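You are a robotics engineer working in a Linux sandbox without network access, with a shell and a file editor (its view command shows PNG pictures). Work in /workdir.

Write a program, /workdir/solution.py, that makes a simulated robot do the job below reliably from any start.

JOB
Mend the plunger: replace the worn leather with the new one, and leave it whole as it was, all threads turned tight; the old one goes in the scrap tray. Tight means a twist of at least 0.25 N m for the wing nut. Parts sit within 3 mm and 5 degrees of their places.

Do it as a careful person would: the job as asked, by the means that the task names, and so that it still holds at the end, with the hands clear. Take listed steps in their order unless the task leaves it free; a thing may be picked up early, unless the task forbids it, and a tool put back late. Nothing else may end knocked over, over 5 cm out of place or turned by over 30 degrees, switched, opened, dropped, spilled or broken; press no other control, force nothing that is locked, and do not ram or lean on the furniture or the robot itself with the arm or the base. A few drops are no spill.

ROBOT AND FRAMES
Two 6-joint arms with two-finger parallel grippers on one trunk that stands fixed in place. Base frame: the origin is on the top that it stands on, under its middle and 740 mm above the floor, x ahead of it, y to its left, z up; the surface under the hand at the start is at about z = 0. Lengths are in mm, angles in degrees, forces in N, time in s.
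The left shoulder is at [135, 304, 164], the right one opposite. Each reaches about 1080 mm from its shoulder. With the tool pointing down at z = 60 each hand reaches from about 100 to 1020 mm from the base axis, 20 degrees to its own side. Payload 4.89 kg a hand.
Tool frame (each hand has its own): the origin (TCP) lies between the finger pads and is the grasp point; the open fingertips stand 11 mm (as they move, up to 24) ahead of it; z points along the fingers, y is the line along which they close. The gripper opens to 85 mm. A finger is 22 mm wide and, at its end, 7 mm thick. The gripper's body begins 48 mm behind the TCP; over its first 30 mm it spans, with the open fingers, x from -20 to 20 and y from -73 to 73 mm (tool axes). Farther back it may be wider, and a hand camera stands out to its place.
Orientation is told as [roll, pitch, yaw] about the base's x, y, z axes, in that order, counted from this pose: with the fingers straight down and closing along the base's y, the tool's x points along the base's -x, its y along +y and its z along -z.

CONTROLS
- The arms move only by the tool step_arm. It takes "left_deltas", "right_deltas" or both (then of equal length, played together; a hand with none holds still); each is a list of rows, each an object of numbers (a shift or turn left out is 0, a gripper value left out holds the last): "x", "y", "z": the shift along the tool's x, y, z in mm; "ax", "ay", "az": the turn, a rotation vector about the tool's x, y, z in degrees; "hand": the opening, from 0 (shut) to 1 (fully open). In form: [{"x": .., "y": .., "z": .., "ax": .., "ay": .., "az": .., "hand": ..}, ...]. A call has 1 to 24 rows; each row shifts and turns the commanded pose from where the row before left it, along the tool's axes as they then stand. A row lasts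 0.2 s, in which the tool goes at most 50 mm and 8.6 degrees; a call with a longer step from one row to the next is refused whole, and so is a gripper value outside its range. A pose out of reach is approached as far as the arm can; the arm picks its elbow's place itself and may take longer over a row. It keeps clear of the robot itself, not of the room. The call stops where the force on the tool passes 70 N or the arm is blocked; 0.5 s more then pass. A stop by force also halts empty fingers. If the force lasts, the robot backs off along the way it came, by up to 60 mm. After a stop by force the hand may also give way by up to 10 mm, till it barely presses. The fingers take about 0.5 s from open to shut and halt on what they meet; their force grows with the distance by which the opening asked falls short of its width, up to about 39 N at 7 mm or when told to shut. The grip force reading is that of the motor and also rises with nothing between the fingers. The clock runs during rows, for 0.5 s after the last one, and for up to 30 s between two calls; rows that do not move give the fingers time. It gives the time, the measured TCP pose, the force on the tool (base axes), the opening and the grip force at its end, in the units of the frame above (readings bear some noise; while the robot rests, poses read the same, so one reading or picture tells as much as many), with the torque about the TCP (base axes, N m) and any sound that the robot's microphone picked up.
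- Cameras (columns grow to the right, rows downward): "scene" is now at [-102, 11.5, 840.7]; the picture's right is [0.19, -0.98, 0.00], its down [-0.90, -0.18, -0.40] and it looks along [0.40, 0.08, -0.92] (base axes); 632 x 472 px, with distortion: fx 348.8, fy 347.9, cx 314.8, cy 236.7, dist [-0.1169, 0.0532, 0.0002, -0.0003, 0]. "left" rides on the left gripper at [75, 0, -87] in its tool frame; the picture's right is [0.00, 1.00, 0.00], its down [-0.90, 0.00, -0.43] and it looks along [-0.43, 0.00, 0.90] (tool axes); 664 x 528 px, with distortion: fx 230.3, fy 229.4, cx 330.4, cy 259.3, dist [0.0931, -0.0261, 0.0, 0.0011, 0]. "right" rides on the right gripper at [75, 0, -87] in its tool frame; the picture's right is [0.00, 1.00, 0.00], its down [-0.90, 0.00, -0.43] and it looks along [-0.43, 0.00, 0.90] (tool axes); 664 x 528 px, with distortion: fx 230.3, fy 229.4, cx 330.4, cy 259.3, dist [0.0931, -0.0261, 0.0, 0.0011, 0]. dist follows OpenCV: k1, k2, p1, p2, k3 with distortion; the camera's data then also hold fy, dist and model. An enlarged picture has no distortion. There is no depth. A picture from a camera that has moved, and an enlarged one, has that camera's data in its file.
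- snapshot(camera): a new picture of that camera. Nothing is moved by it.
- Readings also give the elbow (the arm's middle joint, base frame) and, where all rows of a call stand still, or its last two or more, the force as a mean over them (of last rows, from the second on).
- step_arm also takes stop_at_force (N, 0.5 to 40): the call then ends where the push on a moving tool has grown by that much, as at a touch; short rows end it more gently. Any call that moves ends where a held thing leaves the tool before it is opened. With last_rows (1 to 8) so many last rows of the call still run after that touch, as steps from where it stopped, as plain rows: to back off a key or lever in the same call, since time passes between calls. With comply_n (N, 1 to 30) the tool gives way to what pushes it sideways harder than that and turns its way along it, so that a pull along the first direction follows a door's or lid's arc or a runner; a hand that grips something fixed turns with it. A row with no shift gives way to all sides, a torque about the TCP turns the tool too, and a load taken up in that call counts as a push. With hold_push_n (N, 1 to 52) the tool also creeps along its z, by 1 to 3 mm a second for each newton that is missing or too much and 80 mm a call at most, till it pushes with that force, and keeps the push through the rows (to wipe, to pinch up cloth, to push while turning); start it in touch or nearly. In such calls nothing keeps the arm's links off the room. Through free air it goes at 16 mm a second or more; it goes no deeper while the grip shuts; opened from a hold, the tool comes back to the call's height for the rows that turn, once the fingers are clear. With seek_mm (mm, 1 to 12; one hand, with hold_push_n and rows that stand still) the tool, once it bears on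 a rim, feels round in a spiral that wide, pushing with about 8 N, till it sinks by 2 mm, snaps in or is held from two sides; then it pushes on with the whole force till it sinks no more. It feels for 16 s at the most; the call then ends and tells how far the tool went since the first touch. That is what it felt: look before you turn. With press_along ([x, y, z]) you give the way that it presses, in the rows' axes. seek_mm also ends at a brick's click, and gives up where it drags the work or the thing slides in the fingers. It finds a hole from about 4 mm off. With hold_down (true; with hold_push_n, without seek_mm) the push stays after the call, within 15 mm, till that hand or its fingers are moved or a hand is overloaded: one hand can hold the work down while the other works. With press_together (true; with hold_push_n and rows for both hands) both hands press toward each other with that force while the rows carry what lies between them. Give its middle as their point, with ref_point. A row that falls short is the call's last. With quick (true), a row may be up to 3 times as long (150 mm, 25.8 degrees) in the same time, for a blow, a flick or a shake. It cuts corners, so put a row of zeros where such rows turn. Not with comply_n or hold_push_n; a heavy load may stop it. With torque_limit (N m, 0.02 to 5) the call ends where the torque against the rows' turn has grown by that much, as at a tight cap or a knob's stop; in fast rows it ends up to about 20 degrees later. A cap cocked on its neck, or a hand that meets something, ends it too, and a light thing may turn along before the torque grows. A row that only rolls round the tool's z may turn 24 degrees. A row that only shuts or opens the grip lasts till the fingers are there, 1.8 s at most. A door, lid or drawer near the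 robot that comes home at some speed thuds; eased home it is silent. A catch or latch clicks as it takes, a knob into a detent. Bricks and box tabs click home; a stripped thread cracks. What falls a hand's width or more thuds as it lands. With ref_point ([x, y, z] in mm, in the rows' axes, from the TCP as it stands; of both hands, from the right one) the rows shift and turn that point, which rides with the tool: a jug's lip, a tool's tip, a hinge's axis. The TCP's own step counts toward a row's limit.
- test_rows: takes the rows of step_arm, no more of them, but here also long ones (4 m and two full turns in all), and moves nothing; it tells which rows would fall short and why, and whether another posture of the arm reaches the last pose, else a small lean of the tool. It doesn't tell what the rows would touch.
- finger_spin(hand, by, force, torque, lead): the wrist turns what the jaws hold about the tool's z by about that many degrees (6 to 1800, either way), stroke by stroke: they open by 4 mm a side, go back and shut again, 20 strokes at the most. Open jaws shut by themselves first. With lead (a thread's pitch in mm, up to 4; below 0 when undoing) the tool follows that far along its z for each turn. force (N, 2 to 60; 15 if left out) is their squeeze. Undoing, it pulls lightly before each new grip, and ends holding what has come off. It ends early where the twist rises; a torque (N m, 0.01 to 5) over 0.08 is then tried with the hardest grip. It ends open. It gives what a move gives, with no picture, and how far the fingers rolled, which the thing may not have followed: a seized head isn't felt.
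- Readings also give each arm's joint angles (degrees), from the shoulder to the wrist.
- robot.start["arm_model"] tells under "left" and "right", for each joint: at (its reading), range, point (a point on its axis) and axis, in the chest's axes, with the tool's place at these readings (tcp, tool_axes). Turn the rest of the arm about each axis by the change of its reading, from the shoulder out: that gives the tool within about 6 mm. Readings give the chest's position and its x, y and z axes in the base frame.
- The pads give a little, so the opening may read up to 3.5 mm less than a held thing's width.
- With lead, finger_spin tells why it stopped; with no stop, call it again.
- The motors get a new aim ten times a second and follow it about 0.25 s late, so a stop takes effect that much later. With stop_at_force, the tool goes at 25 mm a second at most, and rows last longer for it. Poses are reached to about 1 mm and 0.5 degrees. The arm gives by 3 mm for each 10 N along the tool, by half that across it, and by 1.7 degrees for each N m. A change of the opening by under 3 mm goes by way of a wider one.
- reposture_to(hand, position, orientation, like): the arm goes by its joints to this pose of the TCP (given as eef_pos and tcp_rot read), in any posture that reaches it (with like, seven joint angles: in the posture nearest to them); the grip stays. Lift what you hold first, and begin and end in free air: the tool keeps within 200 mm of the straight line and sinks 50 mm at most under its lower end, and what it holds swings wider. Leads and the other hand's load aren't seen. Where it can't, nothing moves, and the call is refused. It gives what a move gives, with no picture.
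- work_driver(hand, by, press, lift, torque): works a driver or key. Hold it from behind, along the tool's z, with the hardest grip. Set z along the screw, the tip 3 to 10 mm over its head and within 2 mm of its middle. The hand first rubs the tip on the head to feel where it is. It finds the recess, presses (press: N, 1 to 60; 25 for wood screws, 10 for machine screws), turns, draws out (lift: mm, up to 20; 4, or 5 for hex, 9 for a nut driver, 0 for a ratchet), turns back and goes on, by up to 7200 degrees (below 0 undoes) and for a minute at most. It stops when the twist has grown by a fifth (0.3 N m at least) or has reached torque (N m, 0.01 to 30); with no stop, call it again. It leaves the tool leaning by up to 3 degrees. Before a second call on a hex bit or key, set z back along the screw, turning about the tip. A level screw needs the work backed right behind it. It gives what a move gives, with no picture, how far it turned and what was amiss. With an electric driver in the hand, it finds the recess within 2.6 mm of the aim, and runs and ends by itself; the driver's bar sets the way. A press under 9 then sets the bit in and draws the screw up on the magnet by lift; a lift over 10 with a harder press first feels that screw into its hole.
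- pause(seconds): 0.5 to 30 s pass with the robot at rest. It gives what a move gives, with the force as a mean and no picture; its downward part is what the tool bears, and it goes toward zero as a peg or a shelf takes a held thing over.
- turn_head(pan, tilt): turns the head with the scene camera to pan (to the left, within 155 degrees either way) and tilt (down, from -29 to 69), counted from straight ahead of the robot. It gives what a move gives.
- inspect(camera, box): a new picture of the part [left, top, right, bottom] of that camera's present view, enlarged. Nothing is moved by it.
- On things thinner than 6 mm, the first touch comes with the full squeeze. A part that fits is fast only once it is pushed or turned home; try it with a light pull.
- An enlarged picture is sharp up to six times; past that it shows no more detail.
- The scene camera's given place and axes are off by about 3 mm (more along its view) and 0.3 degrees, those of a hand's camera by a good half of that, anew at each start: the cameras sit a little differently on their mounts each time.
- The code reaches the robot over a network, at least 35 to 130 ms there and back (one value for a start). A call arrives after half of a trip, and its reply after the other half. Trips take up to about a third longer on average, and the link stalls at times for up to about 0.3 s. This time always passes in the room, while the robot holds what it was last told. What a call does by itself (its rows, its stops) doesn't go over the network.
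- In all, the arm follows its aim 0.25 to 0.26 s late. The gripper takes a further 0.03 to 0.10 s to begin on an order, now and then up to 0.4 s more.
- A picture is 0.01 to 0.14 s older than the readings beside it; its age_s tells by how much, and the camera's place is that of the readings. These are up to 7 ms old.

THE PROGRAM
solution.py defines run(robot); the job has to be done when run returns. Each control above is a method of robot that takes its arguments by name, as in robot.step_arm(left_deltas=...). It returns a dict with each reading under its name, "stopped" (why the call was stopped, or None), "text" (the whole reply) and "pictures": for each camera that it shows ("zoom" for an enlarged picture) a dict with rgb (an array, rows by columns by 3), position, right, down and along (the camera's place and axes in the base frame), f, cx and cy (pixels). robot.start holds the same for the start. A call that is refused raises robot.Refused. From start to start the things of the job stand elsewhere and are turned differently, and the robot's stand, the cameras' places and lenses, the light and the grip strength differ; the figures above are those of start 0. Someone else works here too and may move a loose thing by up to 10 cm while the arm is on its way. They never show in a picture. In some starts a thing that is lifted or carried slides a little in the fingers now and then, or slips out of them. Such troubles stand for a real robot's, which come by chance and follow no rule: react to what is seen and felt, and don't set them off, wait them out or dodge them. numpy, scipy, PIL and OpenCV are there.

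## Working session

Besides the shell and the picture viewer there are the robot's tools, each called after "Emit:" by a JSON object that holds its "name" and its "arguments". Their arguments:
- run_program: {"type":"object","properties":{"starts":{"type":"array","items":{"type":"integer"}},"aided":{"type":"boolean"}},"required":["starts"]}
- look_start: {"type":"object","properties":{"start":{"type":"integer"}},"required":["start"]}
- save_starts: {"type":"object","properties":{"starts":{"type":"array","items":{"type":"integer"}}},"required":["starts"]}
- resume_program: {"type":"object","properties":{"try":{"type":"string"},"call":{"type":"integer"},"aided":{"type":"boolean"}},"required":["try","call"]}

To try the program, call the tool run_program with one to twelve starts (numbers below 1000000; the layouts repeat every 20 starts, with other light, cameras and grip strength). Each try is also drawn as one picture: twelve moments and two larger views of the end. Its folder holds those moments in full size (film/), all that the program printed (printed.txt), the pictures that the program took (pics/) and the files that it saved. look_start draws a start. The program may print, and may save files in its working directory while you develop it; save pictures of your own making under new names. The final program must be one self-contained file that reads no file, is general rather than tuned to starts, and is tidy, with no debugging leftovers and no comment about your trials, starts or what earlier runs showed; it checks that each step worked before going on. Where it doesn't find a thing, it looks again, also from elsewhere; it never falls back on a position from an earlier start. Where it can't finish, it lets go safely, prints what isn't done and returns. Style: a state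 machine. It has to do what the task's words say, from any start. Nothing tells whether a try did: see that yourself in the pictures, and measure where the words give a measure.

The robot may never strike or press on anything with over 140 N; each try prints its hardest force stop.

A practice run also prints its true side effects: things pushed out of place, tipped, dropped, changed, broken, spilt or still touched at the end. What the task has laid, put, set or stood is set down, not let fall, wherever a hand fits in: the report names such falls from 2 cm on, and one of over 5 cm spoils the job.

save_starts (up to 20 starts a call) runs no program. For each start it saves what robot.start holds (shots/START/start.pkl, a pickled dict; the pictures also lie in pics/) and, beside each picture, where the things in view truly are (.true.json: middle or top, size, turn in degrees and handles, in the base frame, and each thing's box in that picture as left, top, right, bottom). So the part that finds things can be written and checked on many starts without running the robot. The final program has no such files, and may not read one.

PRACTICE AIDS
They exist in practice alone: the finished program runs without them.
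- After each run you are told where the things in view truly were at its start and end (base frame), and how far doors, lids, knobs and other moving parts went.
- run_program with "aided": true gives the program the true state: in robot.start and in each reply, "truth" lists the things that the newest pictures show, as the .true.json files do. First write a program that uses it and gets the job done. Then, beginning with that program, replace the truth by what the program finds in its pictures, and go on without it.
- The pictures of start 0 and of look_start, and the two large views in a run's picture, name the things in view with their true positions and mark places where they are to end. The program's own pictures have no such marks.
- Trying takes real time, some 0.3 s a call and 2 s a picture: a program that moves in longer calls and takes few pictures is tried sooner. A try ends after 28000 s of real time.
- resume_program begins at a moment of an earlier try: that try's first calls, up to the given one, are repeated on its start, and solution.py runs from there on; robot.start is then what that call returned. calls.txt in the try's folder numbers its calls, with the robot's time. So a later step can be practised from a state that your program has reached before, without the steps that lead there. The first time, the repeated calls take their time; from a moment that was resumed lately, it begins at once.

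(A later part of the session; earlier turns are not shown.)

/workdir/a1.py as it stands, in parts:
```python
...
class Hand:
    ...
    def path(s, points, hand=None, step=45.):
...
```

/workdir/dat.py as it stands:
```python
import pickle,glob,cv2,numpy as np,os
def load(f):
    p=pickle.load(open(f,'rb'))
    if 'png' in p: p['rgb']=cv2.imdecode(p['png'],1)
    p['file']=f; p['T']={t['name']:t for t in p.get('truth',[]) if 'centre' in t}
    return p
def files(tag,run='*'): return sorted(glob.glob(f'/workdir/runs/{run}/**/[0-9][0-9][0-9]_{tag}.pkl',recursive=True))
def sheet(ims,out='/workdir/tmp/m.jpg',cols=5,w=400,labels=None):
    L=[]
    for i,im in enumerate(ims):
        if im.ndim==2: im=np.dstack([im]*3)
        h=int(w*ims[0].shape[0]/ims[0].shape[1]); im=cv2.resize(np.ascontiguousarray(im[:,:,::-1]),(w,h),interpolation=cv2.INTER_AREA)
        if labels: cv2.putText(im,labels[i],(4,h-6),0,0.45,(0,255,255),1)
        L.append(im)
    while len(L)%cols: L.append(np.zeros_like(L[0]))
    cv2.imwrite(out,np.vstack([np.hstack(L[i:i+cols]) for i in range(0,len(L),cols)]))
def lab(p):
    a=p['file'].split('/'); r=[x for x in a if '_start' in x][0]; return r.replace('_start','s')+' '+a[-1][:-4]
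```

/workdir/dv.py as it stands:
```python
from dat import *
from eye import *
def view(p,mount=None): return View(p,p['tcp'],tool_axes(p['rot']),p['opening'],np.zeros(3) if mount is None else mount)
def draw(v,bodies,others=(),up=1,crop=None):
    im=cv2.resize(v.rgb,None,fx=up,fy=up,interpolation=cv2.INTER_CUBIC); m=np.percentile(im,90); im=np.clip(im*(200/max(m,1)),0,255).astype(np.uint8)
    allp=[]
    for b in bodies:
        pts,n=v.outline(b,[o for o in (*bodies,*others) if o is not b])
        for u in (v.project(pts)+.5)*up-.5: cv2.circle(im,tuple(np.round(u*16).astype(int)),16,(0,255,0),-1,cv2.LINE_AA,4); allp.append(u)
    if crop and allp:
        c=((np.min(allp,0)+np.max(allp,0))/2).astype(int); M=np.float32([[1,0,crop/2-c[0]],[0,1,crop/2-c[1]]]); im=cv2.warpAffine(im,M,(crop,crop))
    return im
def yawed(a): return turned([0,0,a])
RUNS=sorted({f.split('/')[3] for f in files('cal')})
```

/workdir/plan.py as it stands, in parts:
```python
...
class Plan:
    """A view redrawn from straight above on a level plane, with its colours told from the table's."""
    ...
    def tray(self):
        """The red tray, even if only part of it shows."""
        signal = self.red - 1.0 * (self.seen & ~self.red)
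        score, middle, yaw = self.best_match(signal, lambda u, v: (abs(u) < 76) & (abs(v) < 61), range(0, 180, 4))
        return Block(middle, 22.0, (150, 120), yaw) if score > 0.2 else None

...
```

```bash
cd /workdir; grep -v "pick_out" runs/013_start0/data/log.txt | sed -n '25,140p' | cut -c1-200 | sed 's/ F\[.*\] T/ T/'
```

```text
M 77 play<fly<hunt<find<unscrew [299.8, 149.8, 319.2] e[-0.3 -0.1 -0.8] y0 T-0.01 o85.2   
M 96 play<fly<hunt<find<unscrew [299.5, -69.5, 320.7] e[-0.6  0.6  0.7] y0 T-0.02 o85.2   
M 100 play<fly<hunt<find<unscrew [199.3, 149.7, 318.9] e[-0.7 -0.2 -1.1] y0 T-0.01 o85.2   
M 104 play<fly<hunt<find<unscrew [300.8, 369.8, 318.4] e[ 0.7 -0.1 -1.6] y0 T-0.02 o85.2   
M 109 play<fly<hunt<find<unscrew [200.2, -68.9, 319.7] e[ 0.2  1.2 -0.3] y0 T0.02 o85.2   
M 113 play<fly<hunt<find<unscrew [410.5, -69.7, 319.6] e[ 0.4  0.4 -0.4] y0 T-0.02 o85.2   
M 117 play<fly<hunt<find<unscrew [200.4, 39.7, 320.0] e[ 0.4 -0.2  0. ] y0 T0.0 o85.2   
M 122 play<fly<hunt<find<unscrew [521.0, 39.2, 319.0] e[ 0.9 -0.7 -1. ] y0 T-0.02 o85.2   
M 127 play<fly<hunt<find<unscrew [199.2, 259.3, 320.1] e[-0.8 -0.6  0.1] y0 T0.0 o85.2   
M 132 play<fly<hunt<find<unscrew [367.7, 347.3, 318.7] e[-42.4 -22.6  -1.3] y0 T0.01 o85.2   
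M 134 play<recover [367.2, 347.1, 318.6] e[-0.5 -0.2 -0.1] y-0 T-0.02 o85.2   
M 134 play<recover [367.2, 347.1, 318.6] e[-0.5 -0.2 -0.1] y0 T0.0 o85.2   
M 139 play<fly<find<unscrew [300.1, 149.3, 161.6] e[-0.  -0.6  0.7] y90 T-0.02 o53.1   
  S pic46 measure<find<unscrew [299.8 151.9  92.6] y90 t2.3 q0.81
  C wing nut False 
  V measure wing nut None true ([300.0, 150.0, 105.0], -90.0, 0)
M 143 play<fly<hunt<find<unscrew [300.2, 149.3, 160.7] e[ 0.  -0.7  0.7] y0 T-0.01 o85.1   
  S pic47 measure<hunt<find<unscrew [300.9 150.1  94.2] y90 t0.9 q0.67
  C wing nut False 
  V measure wing nut None true ([300.0, 150.0, 105.0], -90.0, 0)
M 146 play<fly<hunt<find<unscrew [300.5, 149.7, 321.6] e[ 0.4 -0.2  1.6] y0 T0.02 o85.1   
M 165 play<fly<hunt<find<unscrew [300.6, 149.4, 320.9] e[ 0.5 -0.5  0.9] y150 T-0.03 o85.1   
M 183 play<fly<hunt<find<unscrew [300.6, 149.4, 320.9] e[ 0.5 -0.5  0.9] y0 T0.0 o85.1   
M 202 play<fly<hunt<find<unscrew [299.5, -70.7, 320.5] e[-0.6 -0.6  0.5] y0 T-0.03 o85.1   
M 206 play<fly<hunt<find<unscrew [199.4, 149.7, 321.4] e[-0.6 -0.2  1.4] y0 T0.03 o85.1   
M 211 play<fly<hunt<find<unscrew [300.0, 369.6, 319.6] e[-0.1 -0.3 -0.4] y0 T-0.03 o85.1   
M 216 play<fly<hunt<find<unscrew [199.4, -69.7, 320.0] e[-0.6  0.4  0. ] y0 T0.0 o85.1   
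M 220 play<fly<hunt<find<unscrew [409.4, -69.8, 321.1] e[-0.7  0.3  1.1] y0 T0.01 o85.1   
M 224 play<fly<hunt<find<unscrew [199.7, 40.1, 320.2] e[-0.3  0.2  0.2] y0 T0.01 o85.1   
M 228 play<fly<hunt<find<unscrew [520.4, 39.7, 320.7] e[ 0.3 -0.2  0.7] y0 T0.01 o85.1   
M 233 play<fly<hunt<find<unscrew [199.0, 258.1, 319.7] e[-1.  -1.8 -0.3] y0 T-0.03 o85.1   
M 238 play<fly<hunt<find<unscrew [367.6, 346.6, 320.5] e[-42.5 -23.3   0.5] y0 T0.03 o85.1   
M 240 play<recover [367.2, 346.1, 320.1] e[-0.4 -0.5 -0.4] y0 T0.0 o85.1   
M 240 play<recover [367.2, 346.1, 320.1] e[-0.4 -0.5 -0.4] y0 T-0.01 o85.1   
M 245 play<fly<find<unscrew [298.1, 148.5, 162.2] e[-2.  -1.4  1.3] y90 T0.03 o53.1   
  S pic84 measure<find<unscrew [299.8 150.9  94.1] y90 t1.4 q0.77
  C wing nut False 
  V measure wing nut None true ([300.0, 150.0, 105.0], -90.0, 0)
M 249 play<fly<hunt<find<unscrew [298.7, 148.8, 161.2] e[-1.5 -1.2  1.2] y0 T0.0 o85.2   
  S pic85 measure<hunt<find<unscrew [300.5 150.1  94.6] y90 t0.9 q0.68
  C wing nut False 
  V measure wing nut None true ([300.0, 150.0, 105.0], -90.0, 0)
M 252 play<fly<hunt<find<unscrew [298.3, 149.4, 320.1] e[-1.8 -0.5  0.1] y0 T-0.03 o85.2   
M 272 play<fly<hunt<find<unscrew [299.6, 149.6, 320.5] e[-0.5 -0.3  0.5] y150 T0.01 o85.2   
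M 292 play<fly<hunt<find<unscrew [299.4, 149.8, 320.3] e[-0.7 -0.1  0.3] y0 T-0.01 o85.2   
M 310 play<fly<hunt<find<unscrew [300.0, -70.6, 322.1] e[-0.1 -0.5  2.1] y0 T0.02 o85.2   
M 315 play<fly<hunt<find<unscrew [199.1, 149.7, 320.5] e[-0.9 -0.2  0.5] y0 T0.02 o85.2   
M 320 play<fly<hunt<find<unscrew [299.2, 369.2, 319.9] e[-0.9 -0.7 -0.1] y0 T-0.01 o85.2   
M 326 play<fly<hunt<find<unscrew [198.8, -70.8, 321.7] e[-1.2 -0.7  1.7] y0 T-0.02 o85.2   
M 330 play<fly<hunt<find<unscrew [408.5, -69.9, 322.0] e[-1.6  0.2  2. ] y0 T0.01 o85.2   
M 334 play<fly<hunt<find<unscrew [199.4, 39.4, 321.1] e[-0.6 -0.5  1.1] y0 T0.0 o85.2   
M 340 play<fly<hunt<find<unscrew [519.2, 39.3, 320.8] e[-0.9 -0.6  0.8] y0 T0.01 o85.2   
M 345 play<fly<hunt<find<unscrew [198.8, 258.9, 320.2] e[-1.2 -1.   0.2] y0 T0.0 o85.2   
M 351 play<fly<hunt<find<unscrew [366.6, 345.9, 318.5] e[-43.5 -24.   -1.5] y0 T-0.02 o85.2   
M 352 play<recover [366.1, 345.7, 318.4] e[-0.5 -0.2 -0.1] y0 T-0.04 o85.2   
M 353 play<recover [366.1, 345.7, 318.3] e[-0.5 -0.2 -0.2] y0 T0.01 o85.2   
M 357 play<fly<find<unscrew [300.8, 150.2, 161.9] e[0.7 0.3 1. ] y90 T-0.02 o53.3   
  S pic122 measure<find<unscrew [300.1 151.7  93.2] y90 t2.4 q0.79
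  C wing nut True 
  V measure wing nut [300.2 150.  106.4] y90 t0.0 true ([300.0, 150.0, 105.0], -90.0, 0)
M 362 play<grip_nut<unscrew [299.6, 151.3, 161.0] e[-0.6  1.3  0.1] y-90 T-0.02 o53.3   
M 364 play<settle<grip_nut<unscrew [299.6, 151.0, 121.7] e[-0.6  1.  -0.3] y-90 T0.0 o53.3   
M 365 play<settle<grip_nut<unscrew [299.6, 150.2, 121.8] e[-1.   1.  -0.4] y-90 T0.0 o53.3   
M 365 play<settle<grip_nut<unscrew [300.6, 150.2, 122.8] e[-0.5  1.2  0.5] y-90 T0.01 o53.3   
M 366 play<settle<grip_nut<unscrew [300.6, 150.0, 121.9] e[-0.2  1.1  0.3] y-90 T0.01 o53.3   
M 367 play<close_on<grip_nut<unscrew [300.1, 150.1, 122.1] e[-0.7  1.2  0.5] y-90 T0.01 o17.0   
M 370 play<turn_nut<unscrew [300.0, 149.6, 122.5] e[-0.8  0.7  0.2] y90 T0.03 o17.0 ([300.0, 150.0, 106.0], 90.0, 0)  
M 371 play<comes_free<unscrew [300.0, 149.6, 122.5] e[-0.8  0.7 -3.3] y90 T0.05 o17.0 ([300.0, 150.0, 106.0], 90.0, 0)  
M 372 play<comes_free<unscrew [300.0, 149.6, 122.5] e[-0.8  0.7  0.2] y90 T0.03 o17.0 ([300.0, 150.0, 106.0], 90.0, 0)  
M 374 play<grip_nut<unscrew [300.0, 149.8, 122.6] e[-0.2 -0.2  0. ] y-90 T0.0 o52.7   
M 376 play<close_on<grip_nut<unscrew [300.1, 150.8, 122.9] e[-0.1  0.8  0.3] y-90 T-0.01 o16.6   
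M 378 play<turn_nut<unscrew [300.0, 149.3, 123.6] e[-0.2 -0.7  0.4] y90 T-0.05 o16.6 ([300.0, 150.0, 107.0], -91.0, 0)  
M 379 play<comes_free<unscrew [300.0, 149.3, 123.6] e[-0.2 -0.7 -3.1] y90 T0.04 o16.6 ([300.0, 150.0, 107.0], -91.0, 0)  
M 380 play<comes_free<unscrew [300.0, 149.3, 123.6] e[-0.2 -0.7  0.4] y90 T0.03 o16.6 ([300.0, 150.0, 107.0], -91.0, 0)  
M 383 play<grip_nut<unscrew [300.1, 150.2, 123.4] e[-0.1  0.2  0.2] y-90 T0.02 o52.7   
M 385 play<close_on<grip_nut<unscrew [300.4, 150.2, 123.8] e[0.2 0.2 0.6] y-90 T-0.01 o16.8   
M 387 play<turn_nut<unscrew [300.0, 149.9, 124.6] e[-0.2 -0.1  0.8] y90 T-0.04 o16.8 ([300.0, 150.0, 107.0], 89.0, 0)  
M 388 play<comes_free<unscrew [300.0, 149.9, 124.6] e[-0.2 -0.1 -2.7] y90 T0.04 o16.8 ([300.0, 150.0, 107.0], 89.0, 0)  
M 389 play<comes_free<unscrew [300.0, 149.9, 124.6] e[-0.2 -0.1  0.8] y90 T0.06 o16.8 ([300.0, 150.0, 107.0], 89.0, 0)  
M 392 play<grip_nut<unscrew [299.6, 150.9, 124.0] e[-0.6  0.9  0.2] y-90 T0.02 o52.5   
M 393 play<close_on<grip_nut<unscrew [300.0, 150.9, 124.2] e[-0.2  0.9  0.4] y-90 T0.02 o17.2   
M 396 play<turn_nut<unscrew [300.0, 149.3, 125.0] e[-0.2 -0.7  0.5] y90 T-0.03 o17.2 ([300.0, 150.0, 108.0], -91.0, 0)  
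M 397 play<comes_free<unscrew [300.0, 149.4, 125.0] e[-0.2 -0.6 -3. ] y90 T0.0 o17.2 ([300.0, 150.0, 108.0], -91.0, 0)  
M 398 play<comes_free<unscrew [300.0, 149.4, 125.0] e[-0.2 -0.6  0.5] y90 T0.0 o17.2 ([300.0, 150.0, 108.0], -91.0, 0)  
M 401 play<grip_nut<unscrew [299.9, 150.6, 125.0] e[-0.3  0.6  0.5] y-90 T0.01 o53.0   
M 402 play<close_on<grip_nut<unscrew [299.9, 150.6, 125.2] e[-0.3  0.6  0.7] y-90 T0.0 o16.6   
M 404 play<turn_nut<unscrew [300.0, 149.5, 125.9] e[-0.2 -0.5  0.8] y90 T-0.03 o16.6 ([300.0, 150.0, 108.0], 90.0, 0)  
M 406 play<comes_free<unscrew [300.0, 149.6, 126.0] e[-0.2 -0.4 -2.6] y90 T0.01 o16.6 ([300.0, 150.0, 109.0], 89.0, 0)  
M 406 play<comes_free<unscrew [300.0, 149.6, 125.9] e[-0.2 -0.4  0.8] y90 T0.0 o16.6 ([300.0, 150.0, 108.0], 89.0, 0)  
M 410 play<grip_nut<unscrew [299.8, 150.7, 126.3] e[-0.4  0.7  1.2] y-90 T-0.01 o53.0   
M 411 play<close_on<grip_nut<unscrew [300.1, 150.7, 126.6] e[-0.1  0.7  1.5] y-90 T0.04 o16.8   
M 413 play<turn_nut<unscrew [299.9, 149.4, 127.3] e[-0.3 -0.6  1.6] y90 T-0.08 o16.8 ([300.0, 150.0, 109.0], -90.0, 0)  
M 414 play<comes_free<unscrew [299.9, 149.4, 127.4] e[-0.3 -0.6 -1.8] y90 T0.0 o16.8 ([300.0, 150.0, 109.0], -90.0, 0)  
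M 415 play<comes_free<unscrew [299.9, 149.4, 127.3] e[-0.3 -0.6  1.6] y90 T-0.05 o16.8 ([300.0, 150.0, 109.0], -90.0, 0)  
M 418 play<grip_nut<unscrew [299.7, 150.5, 127.0] e[-0.5  0.5  1.3] y-90 T0.01 o52.8   
M 419 play<close_on<grip_nut<unscrew [300.1, 150.5, 127.3] e[-0.1  0.5  1.6] y-90 T0.02 o17.0   
M 421 play<turn_nut<unscrew [300.2, 149.4, 127.8] e[ 0.  -0.6  1.5] y90 T-0.01 o17.0 ([300.0, 150.0, 110.0], 90.0, 0)  
M 422 play<comes_free<unscrew [300.2, 149.4, 127.8] e[ 0.  -0.6 -2. ] y90 T-0.02 o17.0 ([300.0, 150.0, 110.0], 90.0, 0)  
M 423 play<comes_free<unscrew [300.2, 149.4, 127.8] e[ 0.  -0.6  1.5] y90 T0.0 o17.0 ([300.0, 150.0, 110.0], 90.0, 0)  
M 427 play<grip_nut<unscrew [299.7, 150.5, 127.6] e[-0.5  0.5  1.3] y-90 T-0.01 o52.9   
M 428 play<close_on<grip_nut<unscrew [300.0, 150.5, 127.8] e[-0.2  0.5  1.5] y-90 T0.01 o17.1   
M 430 play<turn_nut<unscrew [300.0, 149.7, 128.6] e[-0.2 -0.3  1.6] y90 T-0.04 o17.1 ([300.0, 150.0, 110.0], -90.0, 0)  
M 431 play<comes_free<unscrew [300.0, 149.8, 128.6] e[-0.2 -0.2 -1.9] y90 T-0.05 o17.1 ([300.0, 150.0, 110.0], -90.0, 0)  
M 432 play<comes_free<unscrew [300.0, 149.8, 128.6] e[-0.2 -0.2  1.6] y90 T-0.03 o17.1 ([300.0, 150.0, 110.0], -90.0, 0)  
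M 435 play<grip_nut<unscrew [299.8, 150.4, 127.9] e[-0.4  0.4  0.9] y-90 T-0.03 o52.5   
M 436 play<close_on<grip_nut<unscrew [300.0, 150.4, 128.2] e[-0.2  0.4  1.2] y-90 T-0.02 o16.6   
M 439 play<turn_nut<unscrew [300.0, 149.8, 129.0] e[-0.2 -0.2  1.4] y90 T0.0 o16.6 ([300.0, 150.0, 111.0], 91.0, 0)  
M 440 play<comes_free<unscrew [300.0, 149.8, 129.0] e[-0.2 -0.2 -2.1] y90 T0.01 o16.6 ([300.0, 150.0, 111.0], 91.0, 0)  
M 441 play<comes_free<unscrew [300.0, 149.8, 129.0] e[-0.2 -0.2  1.4] y90 T0.03 o16.6 ([300.0, 150.0, 111.0], 91.0, 0)  
M 444 play<grip_nut<unscrew [300.2, 150.7, 129.1] e[0.  0.7 1.5] y-90 T-0.01 o52.6   
M 445 play<close_on<grip_nut<unscrew [300.1, 150.7, 129.3] e[-0.1  0.7  1.7] y-90 T0.02 o16.8   
M 447 play<turn_nut<unscrew [300.1, 149.2, 130.0] e[-0.1 -0.8  1.8] y90 T-0.04 o16.8 ([300.0, 150.0, 112.0], -89.0, 0)  
M 449 play<comes_free<unscrew [300.1, 149.2, 130.0] e[-0.1 -0.8 -1.7] y90 T-0.01 o16.8 ([300.0, 150.0, 112.0], -89.0, 0)  
M 449 play<comes_free<unscrew [300.1, 149.2, 130.0] e[-0.1 -0.8  1.8] y90 T-0.01 o16.8 ([300.0, 150.0, 112.0], -89.0, 0)  
M 453 play<grip_nut<unscrew [299.9, 150.9, 130.2] e[-0.3  0.9  2. ] y-90 T-0.02 o53.6   
M 454 play<close_on<grip_nut<unscrew [299.9, 150.9, 130.4] e[-0.3  0.9  2.2] y-90 T-0.01 o17.2   
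```

```bash
cd /workdir; cat > sh.py <<'E'
import sys; sys.path.insert(0,'/workdir')
from dat import *
run=sys.argv[1]; nums=[int(x) for x in sys.argv[2].split(',')]; cols=int(sys.argv[3]); w=int(sys.argv[4])
P=[load(glob.glob(f'/workdir/runs/{run}/data/{n:03d}_*.pkl')[0]) for n in nums]
sheet([p['rgb'] for p in P],cols=cols,w=w,labels=[lab(p) for p in P])
E
ls runs/013_start0/data | grep -v pick_out | tr '\n' ' '; python sh.py 013_start0 1,2,3,4,8,9 3 500
```

```text
001_overview.pkl 004_calibrate.pkl 005_calibrate.pkl 006_calibrate.pkl 007_calibrate.pkl 008_measure.pkl 009_measure.pkl 046_measure.pkl 047_measure.pkl 084_measure.pkl 085_measure.pkl 122_measure.pkl 123_measure.pkl 124_measure.pkl 126_measure.pkl 127_measure.pkl 128_measure.pkl 129_measure.pkl 130_measure.pkl 131_measure.pkl 132_measure.pkl 133_measure.pkl 134_tray_is_at.pkl 135_tray_is_at.pkl 136_tray_is_at.pkl 137_tray_is_at.pkl 138_tray_is_at.pkl 139_tray_is_at.pkl 140_tray_is_at.pkl 141_tray_is_at.pkl 142_tray_is_at.pkl 143_tray_is_at.pkl 144_tray_is_at.pkl 145_tray_is_at.pkl 146_tray_is_at.pkl 147_tray_is_at.pkl 148_tray_is_at.pkl 149_tray_is_at.pkl 150_tray_is_at.pkl 151_tray_is_at.pkl 152_tray_is_at.pkl 153_tray_is_at.pkl 154_tray_is_at.pkl 155_tray_is_at.pkl 156_tray_is_at.pkl 157_tray_is_at.pkl 158_tray_is_at.pkl 159_tray_is_at.pkl 160_tray_is_at.pkl 161_tray_is_at.pkl 162_tray_is_at.pkl 163_tray_is_at.pkl 164_tray_is_at.pkl 165_tray_is_at.pkl 166_tray_is_at.pkl 167_tray_is_at.pkl 168_tray_is_at.pkl 169_tray_is_at.pkl 170_measure.pkl log.txt 
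```

View /workdir/tmp/m.jpg

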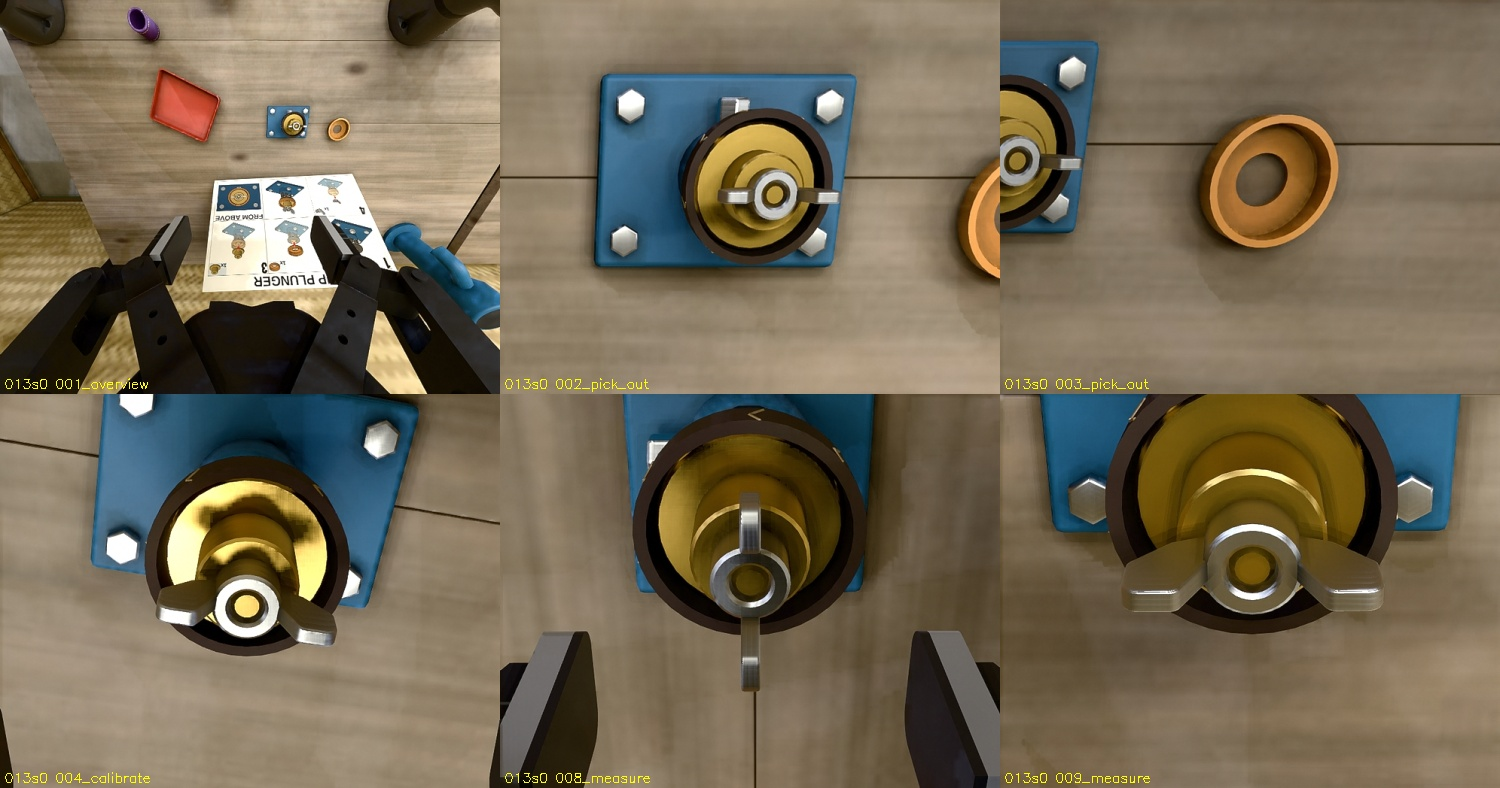

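```bash
cd /workdir; grep -v "pick_out" runs/013_start0/data/log.txt | sed -n '86,104p;140,215p' | cut -c1-220 | sed 's/play<//'
```

```text
M 364 settle<grip_nut<unscrew [299.6, 151.0, 121.7] e[-0.6  1.  -0.3] y-90 F[0.8, -0.5, 0.0] T0.0 o53.3   
M 365 settle<grip_nut<unscrew [299.6, 150.2, 121.8] e[-1.   1.  -0.4] y-90 F[-0.9, 0.5, 0.1] T0.0 o53.3   
M 365 settle<grip_nut<unscrew [300.6, 150.2, 122.8] e[-0.5  1.2  0.5] y-90 F[-0.4, -0.2, -0.4] T0.01 o53.3   
M 366 settle<grip_nut<unscrew [300.6, 150.0, 121.9] e[-0.2  1.1  0.3] y-90 F[0.2, 0.4, 0.4] T0.01 o53.3   
M 367 close_on<grip_nut<unscrew [300.1, 150.1, 122.1] e[-0.7  1.2  0.5] y-90 F[-1.6, 0.6, 0.9] T0.01 o17.0   
M 370 turn_nut<unscrew [300.0, 149.6, 122.5] e[-0.8  0.7  0.2] y90 F[-0.7, 0.1, 0.5] T0.03 o17.0 ([300.0, 150.0, 106.0], 90.0, 0)  
M 371 comes_free<unscrew [300.0, 149.6, 122.5] e[-0.8  0.7 -3.3] y90 F[0.8, 0.6, -8.9] T0.05 o17.0 ([300.0, 150.0, 106.0], 90.0, 0)  
M 372 comes_free<unscrew [300.0, 149.6, 122.5] e[-0.8  0.7  0.2] y90 F[-1.2, -0.5, 0.1] T0.03 o17.0 ([300.0, 150.0, 106.0], 90.0, 0)  
M 374 grip_nut<unscrew [300.0, 149.8, 122.6] e[-0.2 -0.2  0. ] y-90 F[-0.4, 0.9, 0.7] T0.0 o52.7   
M 376 close_on<grip_nut<unscrew [300.1, 150.8, 122.9] e[-0.1  0.8  0.3] y-90 F[0.2, -0.2, -0.3] T-0.01 o16.6   
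M 378 turn_nut<unscrew [300.0, 149.3, 123.6] e[-0.2 -0.7  0.4] y90 F[0.2, -3.7, 1.8] T-0.05 o16.6 ([300.0, 150.0, 107.0], -91.0, 0)  
M 379 comes_free<unscrew [300.0, 149.3, 123.6] e[-0.2 -0.7 -3.1] y90 F[1.5, -1.5, -9.2] T0.04 o16.6 ([300.0, 150.0, 107.0], -91.0, 0)  
M 380 comes_free<unscrew [300.0, 149.3, 123.6] e[-0.2 -0.7  0.4] y90 F[-0.1, -5.1, 0.5] T0.03 o16.6 ([300.0, 150.0, 107.0], -91.0, 0)  
M 383 grip_nut<unscrew [300.1, 150.2, 123.4] e[-0.1  0.2  0.2] y-90 F[0.2, -0.4, -0.2] T0.02 o52.7   
M 385 close_on<grip_nut<unscrew [300.4, 150.2, 123.8] e[0.2 0.2 0.6] y-90 F[1.7, -0.1, 0.5] T-0.01 o16.8   
M 387 turn_nut<unscrew [300.0, 149.9, 124.6] e[-0.2 -0.1  0.8] y90 F[0.8, -4.0, 0.3] T-0.04 o16.8 ([300.0, 150.0, 107.0], 89.0, 0)  
M 388 comes_free<unscrew [300.0, 149.9, 124.6] e[-0.2 -0.1 -2.7] y90 F[2.5, -1.9, -6.8] T0.04 o16.8 ([300.0, 150.0, 107.0], 89.0, 0)  
M 389 comes_free<unscrew [300.0, 149.9, 124.6] e[-0.2 -0.1  0.8] y90 F[1.6, -3.4, 0.3] T0.06 o16.8 ([300.0, 150.0, 107.0], 89.0, 0)  
M 392 grip_nut<unscrew [299.6, 150.9, 124.0] e[-0.6  0.9  0.2] y-90 F[-0.7, 1.1, -0.5] T0.02 o52.5   
M 454 close_on<grip_nut<unscrew [299.9, 150.9, 130.4] e[-0.3  0.9  2.2] y-90 F[-0.2, 0.0, 0.9] T-0.01 o17.2   
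M 456 turn_nut<unscrew [300.1, 149.1, 131.3] e[-0.1 -0.9  2.5] y90 F[0.5, -2.6, 0.3] T-0.05 o17.2 ([300.0, 150.0, 112.0], 91.0, 0)  
M 457 comes_free<unscrew [300.1, 149.1, 131.3] e[-0.1 -0.9 -1. ] y90 F[0.6, -2.4, -6.1] T0.01 o17.2 ([300.0, 150.0, 112.0], 91.0, 0)  
M 458 comes_free<unscrew [300.1, 149.1, 131.3] e[-0.1 -0.9  2.5] y90 F[0.4, -3.9, 0.6] T-0.01 o17.2 ([300.0, 150.0, 112.0], 91.0, 0)  
M 461 grip_nut<unscrew [300.1, 150.8, 131.1] e[-0.1  0.8  2.3] y-90 F[0.3, 0.2, 0.0] T0.02 o53.6   
M 463 close_on<grip_nut<unscrew [300.2, 150.9, 131.4] e[0.  0.9 2.6] y-90 F[-0.9, 0.0, 0.3] T-0.04 o17.0   
M 465 turn_nut<unscrew [300.0, 149.4, 132.0] e[-0.2 -0.6  2.5] y90 F[0.1, -2.8, 0.9] T-0.03 o17.0 ([300.0, 150.0, 113.0], -89.0, 0)  
M 466 comes_free<unscrew [300.0, 149.4, 132.0] e[-0.2 -0.6 -1. ] y90 F[1.1, -2.1, -6.7] T-0.02 o17.0 ([300.0, 150.0, 113.0], -89.0, 0)  
M 467 comes_free<unscrew [300.0, 149.5, 132.0] e[-0.2 -0.5  2.5] y90 F[-0.6, -3.2, 0.7] T0.03 o17.0 ([300.0, 150.0, 113.0], -89.0, 0)  
M 470 grip_nut<unscrew [300.3, 150.8, 131.7] e[0.1 0.8 2.2] y-90 F[-0.9, -0.3, 0.2] T0.04 o54.0   
M 471 close_on<grip_nut<unscrew [300.3, 150.8, 131.9] e[0.1 0.8 2.4] y-90 F[-0.8, 0.0, 0.1] T0.0 o16.5   
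M 474 turn_nut<unscrew [300.1, 149.8, 132.4] e[-0.1 -0.2  2.3] y90 F[-0.2, -4.1, 0.1] T-0.02 o16.5 ([300.0, 150.0, 113.0], 92.0, 0)  
M 475 comes_free<unscrew [299.7, 150.8, 136.1] e[-0.5  0.8  2.5] y90 F[-0.5, 0.0, 0.2] T0.02 o16.5 ([300.0, 151.0, 117.0], 91.0, 0)  
M 476 carry<lay_aside<lay_nut [299.8, 150.7, 138.1] e[-0.4  0.7  2.2] y90 F[-0.1, -0.1, -0.6] T0.02 o16.5 ([300.0, 151.0, 119.0], 91.0, 0)  
M 478 fly<carry<lay_aside<lay_nut [183.6, 149.1, 162.2] e[-1.6 -0.9  2.2] y90 F[0.7, -0.7, 0.2] T-0.02 o0.1 ([184.0, 150.0, 11.0], 127.0, 0)  heard: thud
M 479 recover [183.7, 149.1, 162.2] e[-1.5 -0.9  2.2] y90 F[0.7, -0.1, 0.5] T-0.02 o0.1 ([184.0, 150.0, 11.0], 127.0, 0) stopped in row 2 (right hand): the held thing left the tool; the comma 
M 480 recover [183.7, 149.1, 162.2] e[0. 0. 0.] y90 F[0.4, 0.6, -0.3] T0.0 o0.1 ([184.0, 150.0, 11.0], 127.0, 0)  
M 482 let_go<recover [183.3, 148.6, 203.8] e[-0.4 -0.5  1.6] y90 F[0.3, -0.5, -0.2] T0.0 o53.5   
M 483 recover [183.3, 148.7, 203.6] e[-0.4 -0.4  1.4] y90 F[-0.2, 0.0, -0.1] T-0.02 o53.5   
M 486 fly<find<lay_nut [242.0, 150.8, 67.0] e[-0.7  0.8  0.6] y0 F[0.2, -0.7, -0.4] T-0.03 o53.5   
  S pic123 measure<find<lay_nut [249.6 137.4   0.8] y90 t1.8 q0.16
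  V measure wing nut None true ([184.0, 150.0, 11.0], 127.0, 0)
M 490 fly<hunt<find<lay_nut [298.8, 150.1, 160.5] e[-1.4  0.1  0.5] y0 F[0.0, -0.5, 0.3] T0.0 o85.2   
  S pic124 measure<hunt<find<lay_nut [296.8 154.   93.1] y33 t2.8 q0.12
  V measure wing nut None true ([184.0, 150.0, 11.0], 127.0, 0)
M 494 fly<hunt<find<lay_nut [242.7, 150.6, 320.7] e[0.  0.6 0.7] y0 F[-0.5, -0.1, 0.0] T-0.03 o85.2   
  C wing nut True 
M 499 fly<find<lay_nut [184.5, 149.2, 66.1] e[ 0.9  0.1 -0.3] y-53 F[0.1, -1.0, 0.2] T0.02 o53.0   
  S pic126 measure<find<lay_nut [184.9 149.3  -0.1] y127 t0.5 q0.82
  C wing nut True 
  V measure wing nut [184.9 149.4  10.8] y127 t0.0 true ([184.0, 150.0, 11.0], 127.0, 0)
M 501 fly<find<lay_nut [185.3, 149.4, 66.0] e[ 0.4 -0.  -0.4] y-53 F[0.2, 0.2, -1.4] T0.03 o53.0   
  S pic127 measure<find<lay_nut [184.8 149.4   0. ] y127 t0.8 q0.80
  C wing nut True 
  V measure wing nut [184.7 149.4  10.8] y127 t0.0 true ([184.0, 150.0, 11.0], 127.0, 0)
M 504 fly<find<take<lay_aside<lay_nut [185.3, 149.4, 66.0] e[ 0.6 -0.  -0.4] y-53 F[-0.9, 0.1, -0.1] T0.01 o53.0   
  S pic128 measure<find<take<lay_aside<lay_nut [184.8 149.3  -0. ] y127 t0.9 q0.79
  C wing nut True 
  V measure wing nut [184.7 149.4  10.8] y127 t0.0 true ([184.0, 150.0, 11.0], 127.0, 0)
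M 506 fly<find<take<lay_aside<lay_nut [185.3, 149.4, 66.0] e[ 0.6 -0.  -0.4] y-53 F[0.4, 0.1, -0.6] T-0.02 o53.0   
  S pic129 measure<find<take<lay_aside<lay_nut [184.8 149.3   0. ] y127 t0.8 q0.80
  C wing nut True 
  V measure wing nut [184.7 149.4  10.8] y127 t0.0 true ([184.0, 150.0, 11.0], 127.0, 0)
M 509 settle<take<lay_aside<lay_nut [184.5, 149.4, 26.2] e[-0.2 -0.  -0.2] y-53 F[0.5, 0.1, 0.8] T0.0 o53.0   
M 511 close_on<take<lay_aside<lay_nut [184.6, 149.3, 26.4] e[-0.1 -0.1 -0. ] y-53 F[0.1, -0.8, 0.4] T0.02 o16.5   
M 512 fly<carry<lay_aside<lay_nut [185.6, 150.4, 159.9] e[ 0.4  0.4 -0.1] y-53 F[0.0, 0.2, 0.3] T0.01 o16.5 ([185.0, 151.0, 144.0], 127.0, 0)  
M 513 set_down<lay_aside<lay_nut [186.1, 150.0, 55.7] e[ 0.9 -0.   1.3] y-53 F[-1.1, -0.1, -0.1] T-0.02 o16.5 ([186.0, 151.0, 40.0], 127.0, 0)  
M 516 set_down<lay_aside<lay_nut [186.1, 150.3, 26.4] e[0.9 0.3 8. ] y-53 F[0.4, -0.4, 0.2] T-0.01 o16.5 ([186.0, 151.0, 11.0], 127.0, 0) stopped in row 10 (right hand): the force on the tool changed by as mu 
M 517 let_go<set_down<lay_aside<lay_nut [186.1, 150.3, 66.8] e[0.  0.  0.4] y-53 F[-0.6, 0.4, -0.1] T0.01 o32.6   
  S pic130 measure<set_down<lay_aside<lay_nut [186.4 150.4   0.1] y127 t0.5 q0.79
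  C wing nut True 
  V measure wing nut [186.4 150.4  10.8] y127 t0.0 true ([186.0, 151.0, 11.0], 127.0, 0)
M 521 fly<take<lay_aside<lay_follower [299.7, 149.5, 160.4] e[-0.5 -0.5  0.4] y-53 F[-0.9, 0.6, -0.2] T0.0 o32.6   
M 523 fly<find<take<lay_aside<lay_follower [299.5, 149.5, 146.6] e[-0.7 -0.6  0.8] y-53 F[1.1, 0.5, 0.0] T0.02 o47.5   
  S pic131 measure<find<take<lay_aside<lay_follower [300.2 149.9  68.1] y0 t0.4 q0.91
  C follower True 
  V measure follower [300.3 149.9  81.4] y0 t0.4 true ([300.0, 150.0, 81.0], -90.0, 0)
M 526 settle<take<lay_aside<lay_follower [299.6, 149.5, 106.2] e[-0.6 -0.4  0.3] y-53 F[-0.2, -0.2, -0.6] T0.0 o47.5   
M 527 settle<take<lay_aside<lay_follower [299.5, 149.5, 106.4] e[-1.2 -0.8  0.7] y-53 F[-0.3, -0.9, 0.8] T0.03 o47.5   
M 528 settle<take<lay_aside<lay_follower [300.5, 150.8, 105.6] e[-0.7  0.1  0.3] y-53 F[-0.8, -0.5, 0.1] T-0.01 o47.5   
M 528 settle<take<lay_aside<lay_follower [300.6, 149.6, 105.8] e[-0.4 -0.4  0.3] y-53 F[-0.6, 0.0, -0.1] T0.01 o47.5   
M 529 close_on<take<lay_aside<lay_follower [300.5, 149.7, 105.9] e[-0.5 -0.3  0.4] y-53 F[1.2, -0.4, 0.0] T-0.02 o26.7   
M 532 carry<lay_aside<lay_follower [300.2, 149.2, 147.6] e[-0.8 -0.8  0.3] y-53 F[-0.1, 0.1, -1.2] T0.01 o26.7 ([300.0, 150.0, 123.0], -90.0, 0)  
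M 534 fly<carry<lay_aside<lay_follower [321.2, 21.9, 160.4] e[-1.6 -0.1  0.4] y-53 F[0.5, 0.5, -1.7] T-0.02 o26.7 ([321.0, 22.0, 136.0], -90.0, 0)  
M 535 set_down<lay_aside<lay_follower [322.6, 21.7, 65.7] e[-0.2 -0.3 -0.1] y-53 F[-0.4, 1.0, -0.7] T0.02 o26.7 ([322.0, 22.0, 41.0], -90.0, 0)  
M 537 set_down<lay_aside<lay_follower [322.7, 21.5, 37.9] e[-0.1 -0.5  8.1] y-53 F[0.1, 0.0, 0.5] T0.0 o26.7 ([322.0, 22.0, 13.0], -90.0, 0) stopped in row 10 (right hand): the force on the tool changed by as mu 
M 539 let_go<set_down<lay_aside<lay_follower [322.2, 20.7, 78.3] e[-0.5 -0.8  0.4] y-53 F[0.1, -0.2, -0.8] T0.02 o43.1   
  S pic132 measure<set_down<lay_aside<lay_follower [322.6  21.9   0.3] y-53 t0.3 q0.93
  C follower True 
  V measure follower [322.8  21.8  13.3] y-53 t0.0 true ([322.0, 22.0, 13.0], -90.0, 0)
M 542 fly<take<scrap_worn [300.2, 149.4, 160.2] e[ 0.  -0.6  0.2] y-56 F[1.1, 0.5, -0.6] T-0.01 o43.1   
M 544 fly<find<take<scrap_worn [299.5, 149.6, 126.4] e[-0.7 -0.4  0.4] y-56 F[0.3, 0.4, -0.2] T0.01 o75.8   
  S pic133 measure<find<take<scrap_worn [300.8 150.2  64.1] y-1 t0.2 q0.86
  C worn leather True 
  V measure worn leather [300.8 150.2  72.1] y-1 t0.2 true ([300.0, 150.0, 72.0], -90.0, 0)
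M 547 settle<take<scrap_worn [300.9, 150.2, 86.0] e[ 0.1 -0.  -0.1] y-56 F[-0.5, 0.1, 0.2] T0.01 o75.8   
```

```bash
cd /workdir; grep -v "pick_out" runs/013_start0/data/log.txt | sed -n '216,235p' | cut -c1-220 | sed 's/play<//'; python sh.py 013_start0 134,135,136,137,138,139 3 500
```

```text
M 548 close_on<take<scrap_worn [300.8, 150.1, 86.0] e[ 0.  -0.1 -0.1] y-56 F[-0.7, 0.1, -0.6] T-0.02 o54.7   
M 551 carry<scrap_worn [300.1, 150.1, 131.5] e[-0.7 -0.1  0. ] y-56 F[-0.5, 0.5, -0.2] T-0.01 o54.7 ([300.0, 150.0, 117.0], -90.0, 0)  
M 553 fly<carry<scrap_worn [262.4, -120.8, 159.2] e[-0.1 -0.8 -0.8] y-56 F[0.1, -0.6, -0.4] T-0.01 o54.7 ([262.0, -121.0, 145.0], -90.0, 0)  
M 556 fly<carry<scrap_worn [297.6, -123.5, 159.5] e[ 0.1 -1.  -0.5] y-79 F[0.0, -0.8, -0.1] T-0.02 o54.7 ([297.0, -123.0, 146.0], -113.0, 0)  
M 559 fly<carry<scrap_worn [258.8, -123.1, 159.8] e[-1.2 -0.6 -0.2] y-56 F[-0.2, -0.9, -0.5] T-0.02 o54.7 ([259.0, -123.0, 146.0], -90.0, 0)  
M 562 fly<carry<scrap_worn [296.5, -123.4, 159.7] e[-1.  -0.9 -0.3] y-79 F[-0.6, 0.5, -0.3] T0.01 o54.7 ([296.0, -123.0, 146.0], -113.0, 0)  
M 565 fly<carry<scrap_worn [259.3, -123.4, 159.7] e[-0.7 -0.9 -0.3] y-56 F[-0.3, -0.1, 0.5] T0.0 o54.7 ([259.0, -123.0, 146.0], -90.0, 0)  
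M 568 fly<carry<scrap_worn [297.3, -123.5, 159.7] e[-0.2 -1.  -0.3] y-79 F[-0.4, -0.1, -0.3] T-0.03 o54.7 ([297.0, -123.0, 146.0], -113.0, 0)  
M 570 recover [297.3, -123.5, 159.6] e[-0.2 -1.  -0.4] y-79 F[-0.5, -0.7, 0.5] T-0.01 o54.7 ([297.0, -123.0, 146.0], -113.0, 0)  
M 571 recover [297.3, -123.5, 159.6] e[-0.2 -1.  -0.4] y-79 F[-0.3, -0.4, 0.3] T0.02 o54.7 ([297.0, -123.0, 146.0], -113.0, 0)  
M 573 fly<carry<scrap_worn [259.1, -123.3, 159.4] e[-0.9 -0.8 -0.6] y-56 F[0.6, 0.0, 0.0] T0.0 o54.7 ([259.0, -123.0, 145.0], -90.0, 0)  
M 576 fly<carry<scrap_worn [294.4, -126.1, 159.4] e[-0.6 -1.1 -0.6] y-89 F[0.6, 0.6, 0.1] T-0.01 o54.7 ([295.0, -126.0, 151.0], -123.0, 0)  
M 579 fly<carry<scrap_worn [259.3, -123.1, 159.0] e[-0.7 -0.6 -1. ] y-56 F[-0.6, 0.7, -0.8] T0.01 o54.7 ([260.0, -123.0, 151.0], -90.0, 0)  
M 582 fly<carry<scrap_worn [294.8, -125.8, 159.5] e[-0.2 -0.8 -0.5] y-89 F[-0.1, 0.4, -0.4] T-0.03 o54.7 ([295.0, -126.0, 152.0], -123.0, 0)  
M 584 fly<carry<scrap_worn [259.5, -123.1, 160.1] e[-0.5 -0.6  0.1] y-56 F[-0.5, 0.4, -0.3] T0.01 o54.7 ([259.0, -123.0, 152.0], -90.0, 0)  
M 588 fly<carry<scrap_worn [294.9, -125.8, 159.8] e[-0.1 -0.8 -0.2] y-89 F[1.0, -0.2, 0.3] T0.01 o54.7 ([295.0, -126.0, 152.0], -123.0, 0)  
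M 590 recover [294.9, -125.8, 159.8] e[-0.1 -0.8 -0.2] y-89 F[-0.3, -0.1, 0.4] T0.01 o54.7 ([295.0, -126.0, 152.0], -123.0, 0)  
M 591 recover [294.9, -125.8, 159.8] e[-0.1 -0.8 -0.2] y-89 F[0.3, 0.3, -0.1] T0.0 o54.7 ([295.0, -126.0, 152.0], -123.0, 0)  
M 593 fly<carry<scrap_worn [259.6, -123.4, 160.2] e[-0.4 -0.9  0.2] y-56 F[0.2, 0.1, -0.3] T0.02 o54.7 ([260.0, -123.0, 152.0], -90.0, 0)  
M 596 fly<carry<scrap_worn [294.2, -126.2, 159.4] e[-0.8 -1.2 -0.6] y-89 F[0.5, -0.2, 0.3] T0.01 o54.7 ([294.0, -126.0, 152.0], -123.0, 0)  
```

View /workdir/tmp/m.jpg

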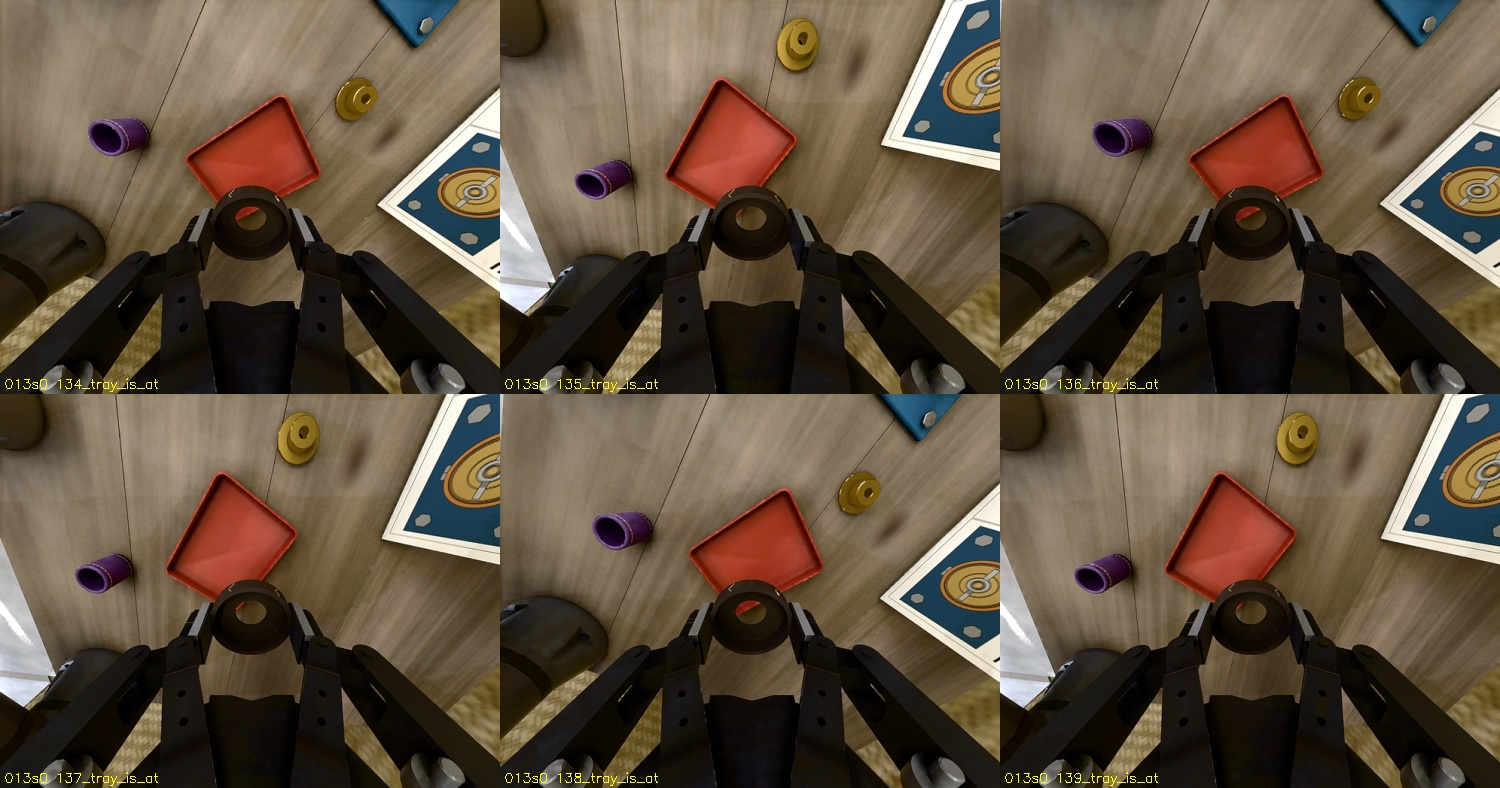

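```bash
cd /workdir; cat > t10.py <<'E'
from dv import *
from plan import *
ims=[]
for run in ('013_start0','013_start1'):
    p=load(files('overview',run)[0]); wood=Plan(view(p)).wood
    for f in files('tray_is_at',run)[:3]:
        p=load(f); v=view(p,p['mount']); P=Plan(v,14.,wood,0.36); t=P.tray()
        print(lab(p),p['tcp'],t and (t.middle,t.yaw),p['T']['scrap tray']['centre'],p['T']['scrap tray']['yaw'],wood,Plan(v,14.).wood)
        im=np.clip(np.exp(P.colour)-10,0,255).astype(np.uint8); im[~P.seen]//=3; im[P.red,1]=255; ims.append(im[20:220,60:260])
sheet(ims,cols=3,w=400)
E
python t10.py
```

```text
013s0 134_tray_is_at [ 262.4 -120.8  159.2] (array([ 297.5, -122.5]), 160) [265.0, -115.0, 11.0] -115.0 [5.145195 5.0135   4.834146] [4.9812117 4.8009906 4.5853024]
013s0 135_tray_is_at [ 297.6 -123.5  159.5] (array([ 260. , -122.5]), 64) [265.0, -115.0, 11.0] -115.0 [5.145195 5.0135   4.834146] [4.966644 4.743067 4.518202]
013s0 136_tray_is_at [ 258.8 -123.1  159.8] (array([ 297.5, -122.5]), 160) [265.0, -115.0, 11.0] -115.0 [5.145195 5.0135   4.834146] [4.907626  4.7262483 4.5082445]
013s1 146_tray_is_at [ 172.5 -141.4  160.3] (array([ 192.5, -130. ]), 72) [178.0, -136.0, 11.0] -111.0 [4.826666 4.683807 4.447166] [4.6726804 4.3892984 4.0980926]
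013s1 147_tray_is_at [ 193.1 -132.8  160. ] (array([ 190., -145.]), 160) [178.0, -136.0, 11.0] -111.0 [4.826666 4.683807 4.447166] [4.748487  4.4476624 4.1553555]
013s1 148_tray_is_at [ 189.6 -145.7  160. ] (array([ 180., -130.]), 68) [178.0, -136.0, 11.0] -111.0 [4.826666 4.683807 4.447166] [4.8660946 4.634804  4.30728  ]
```

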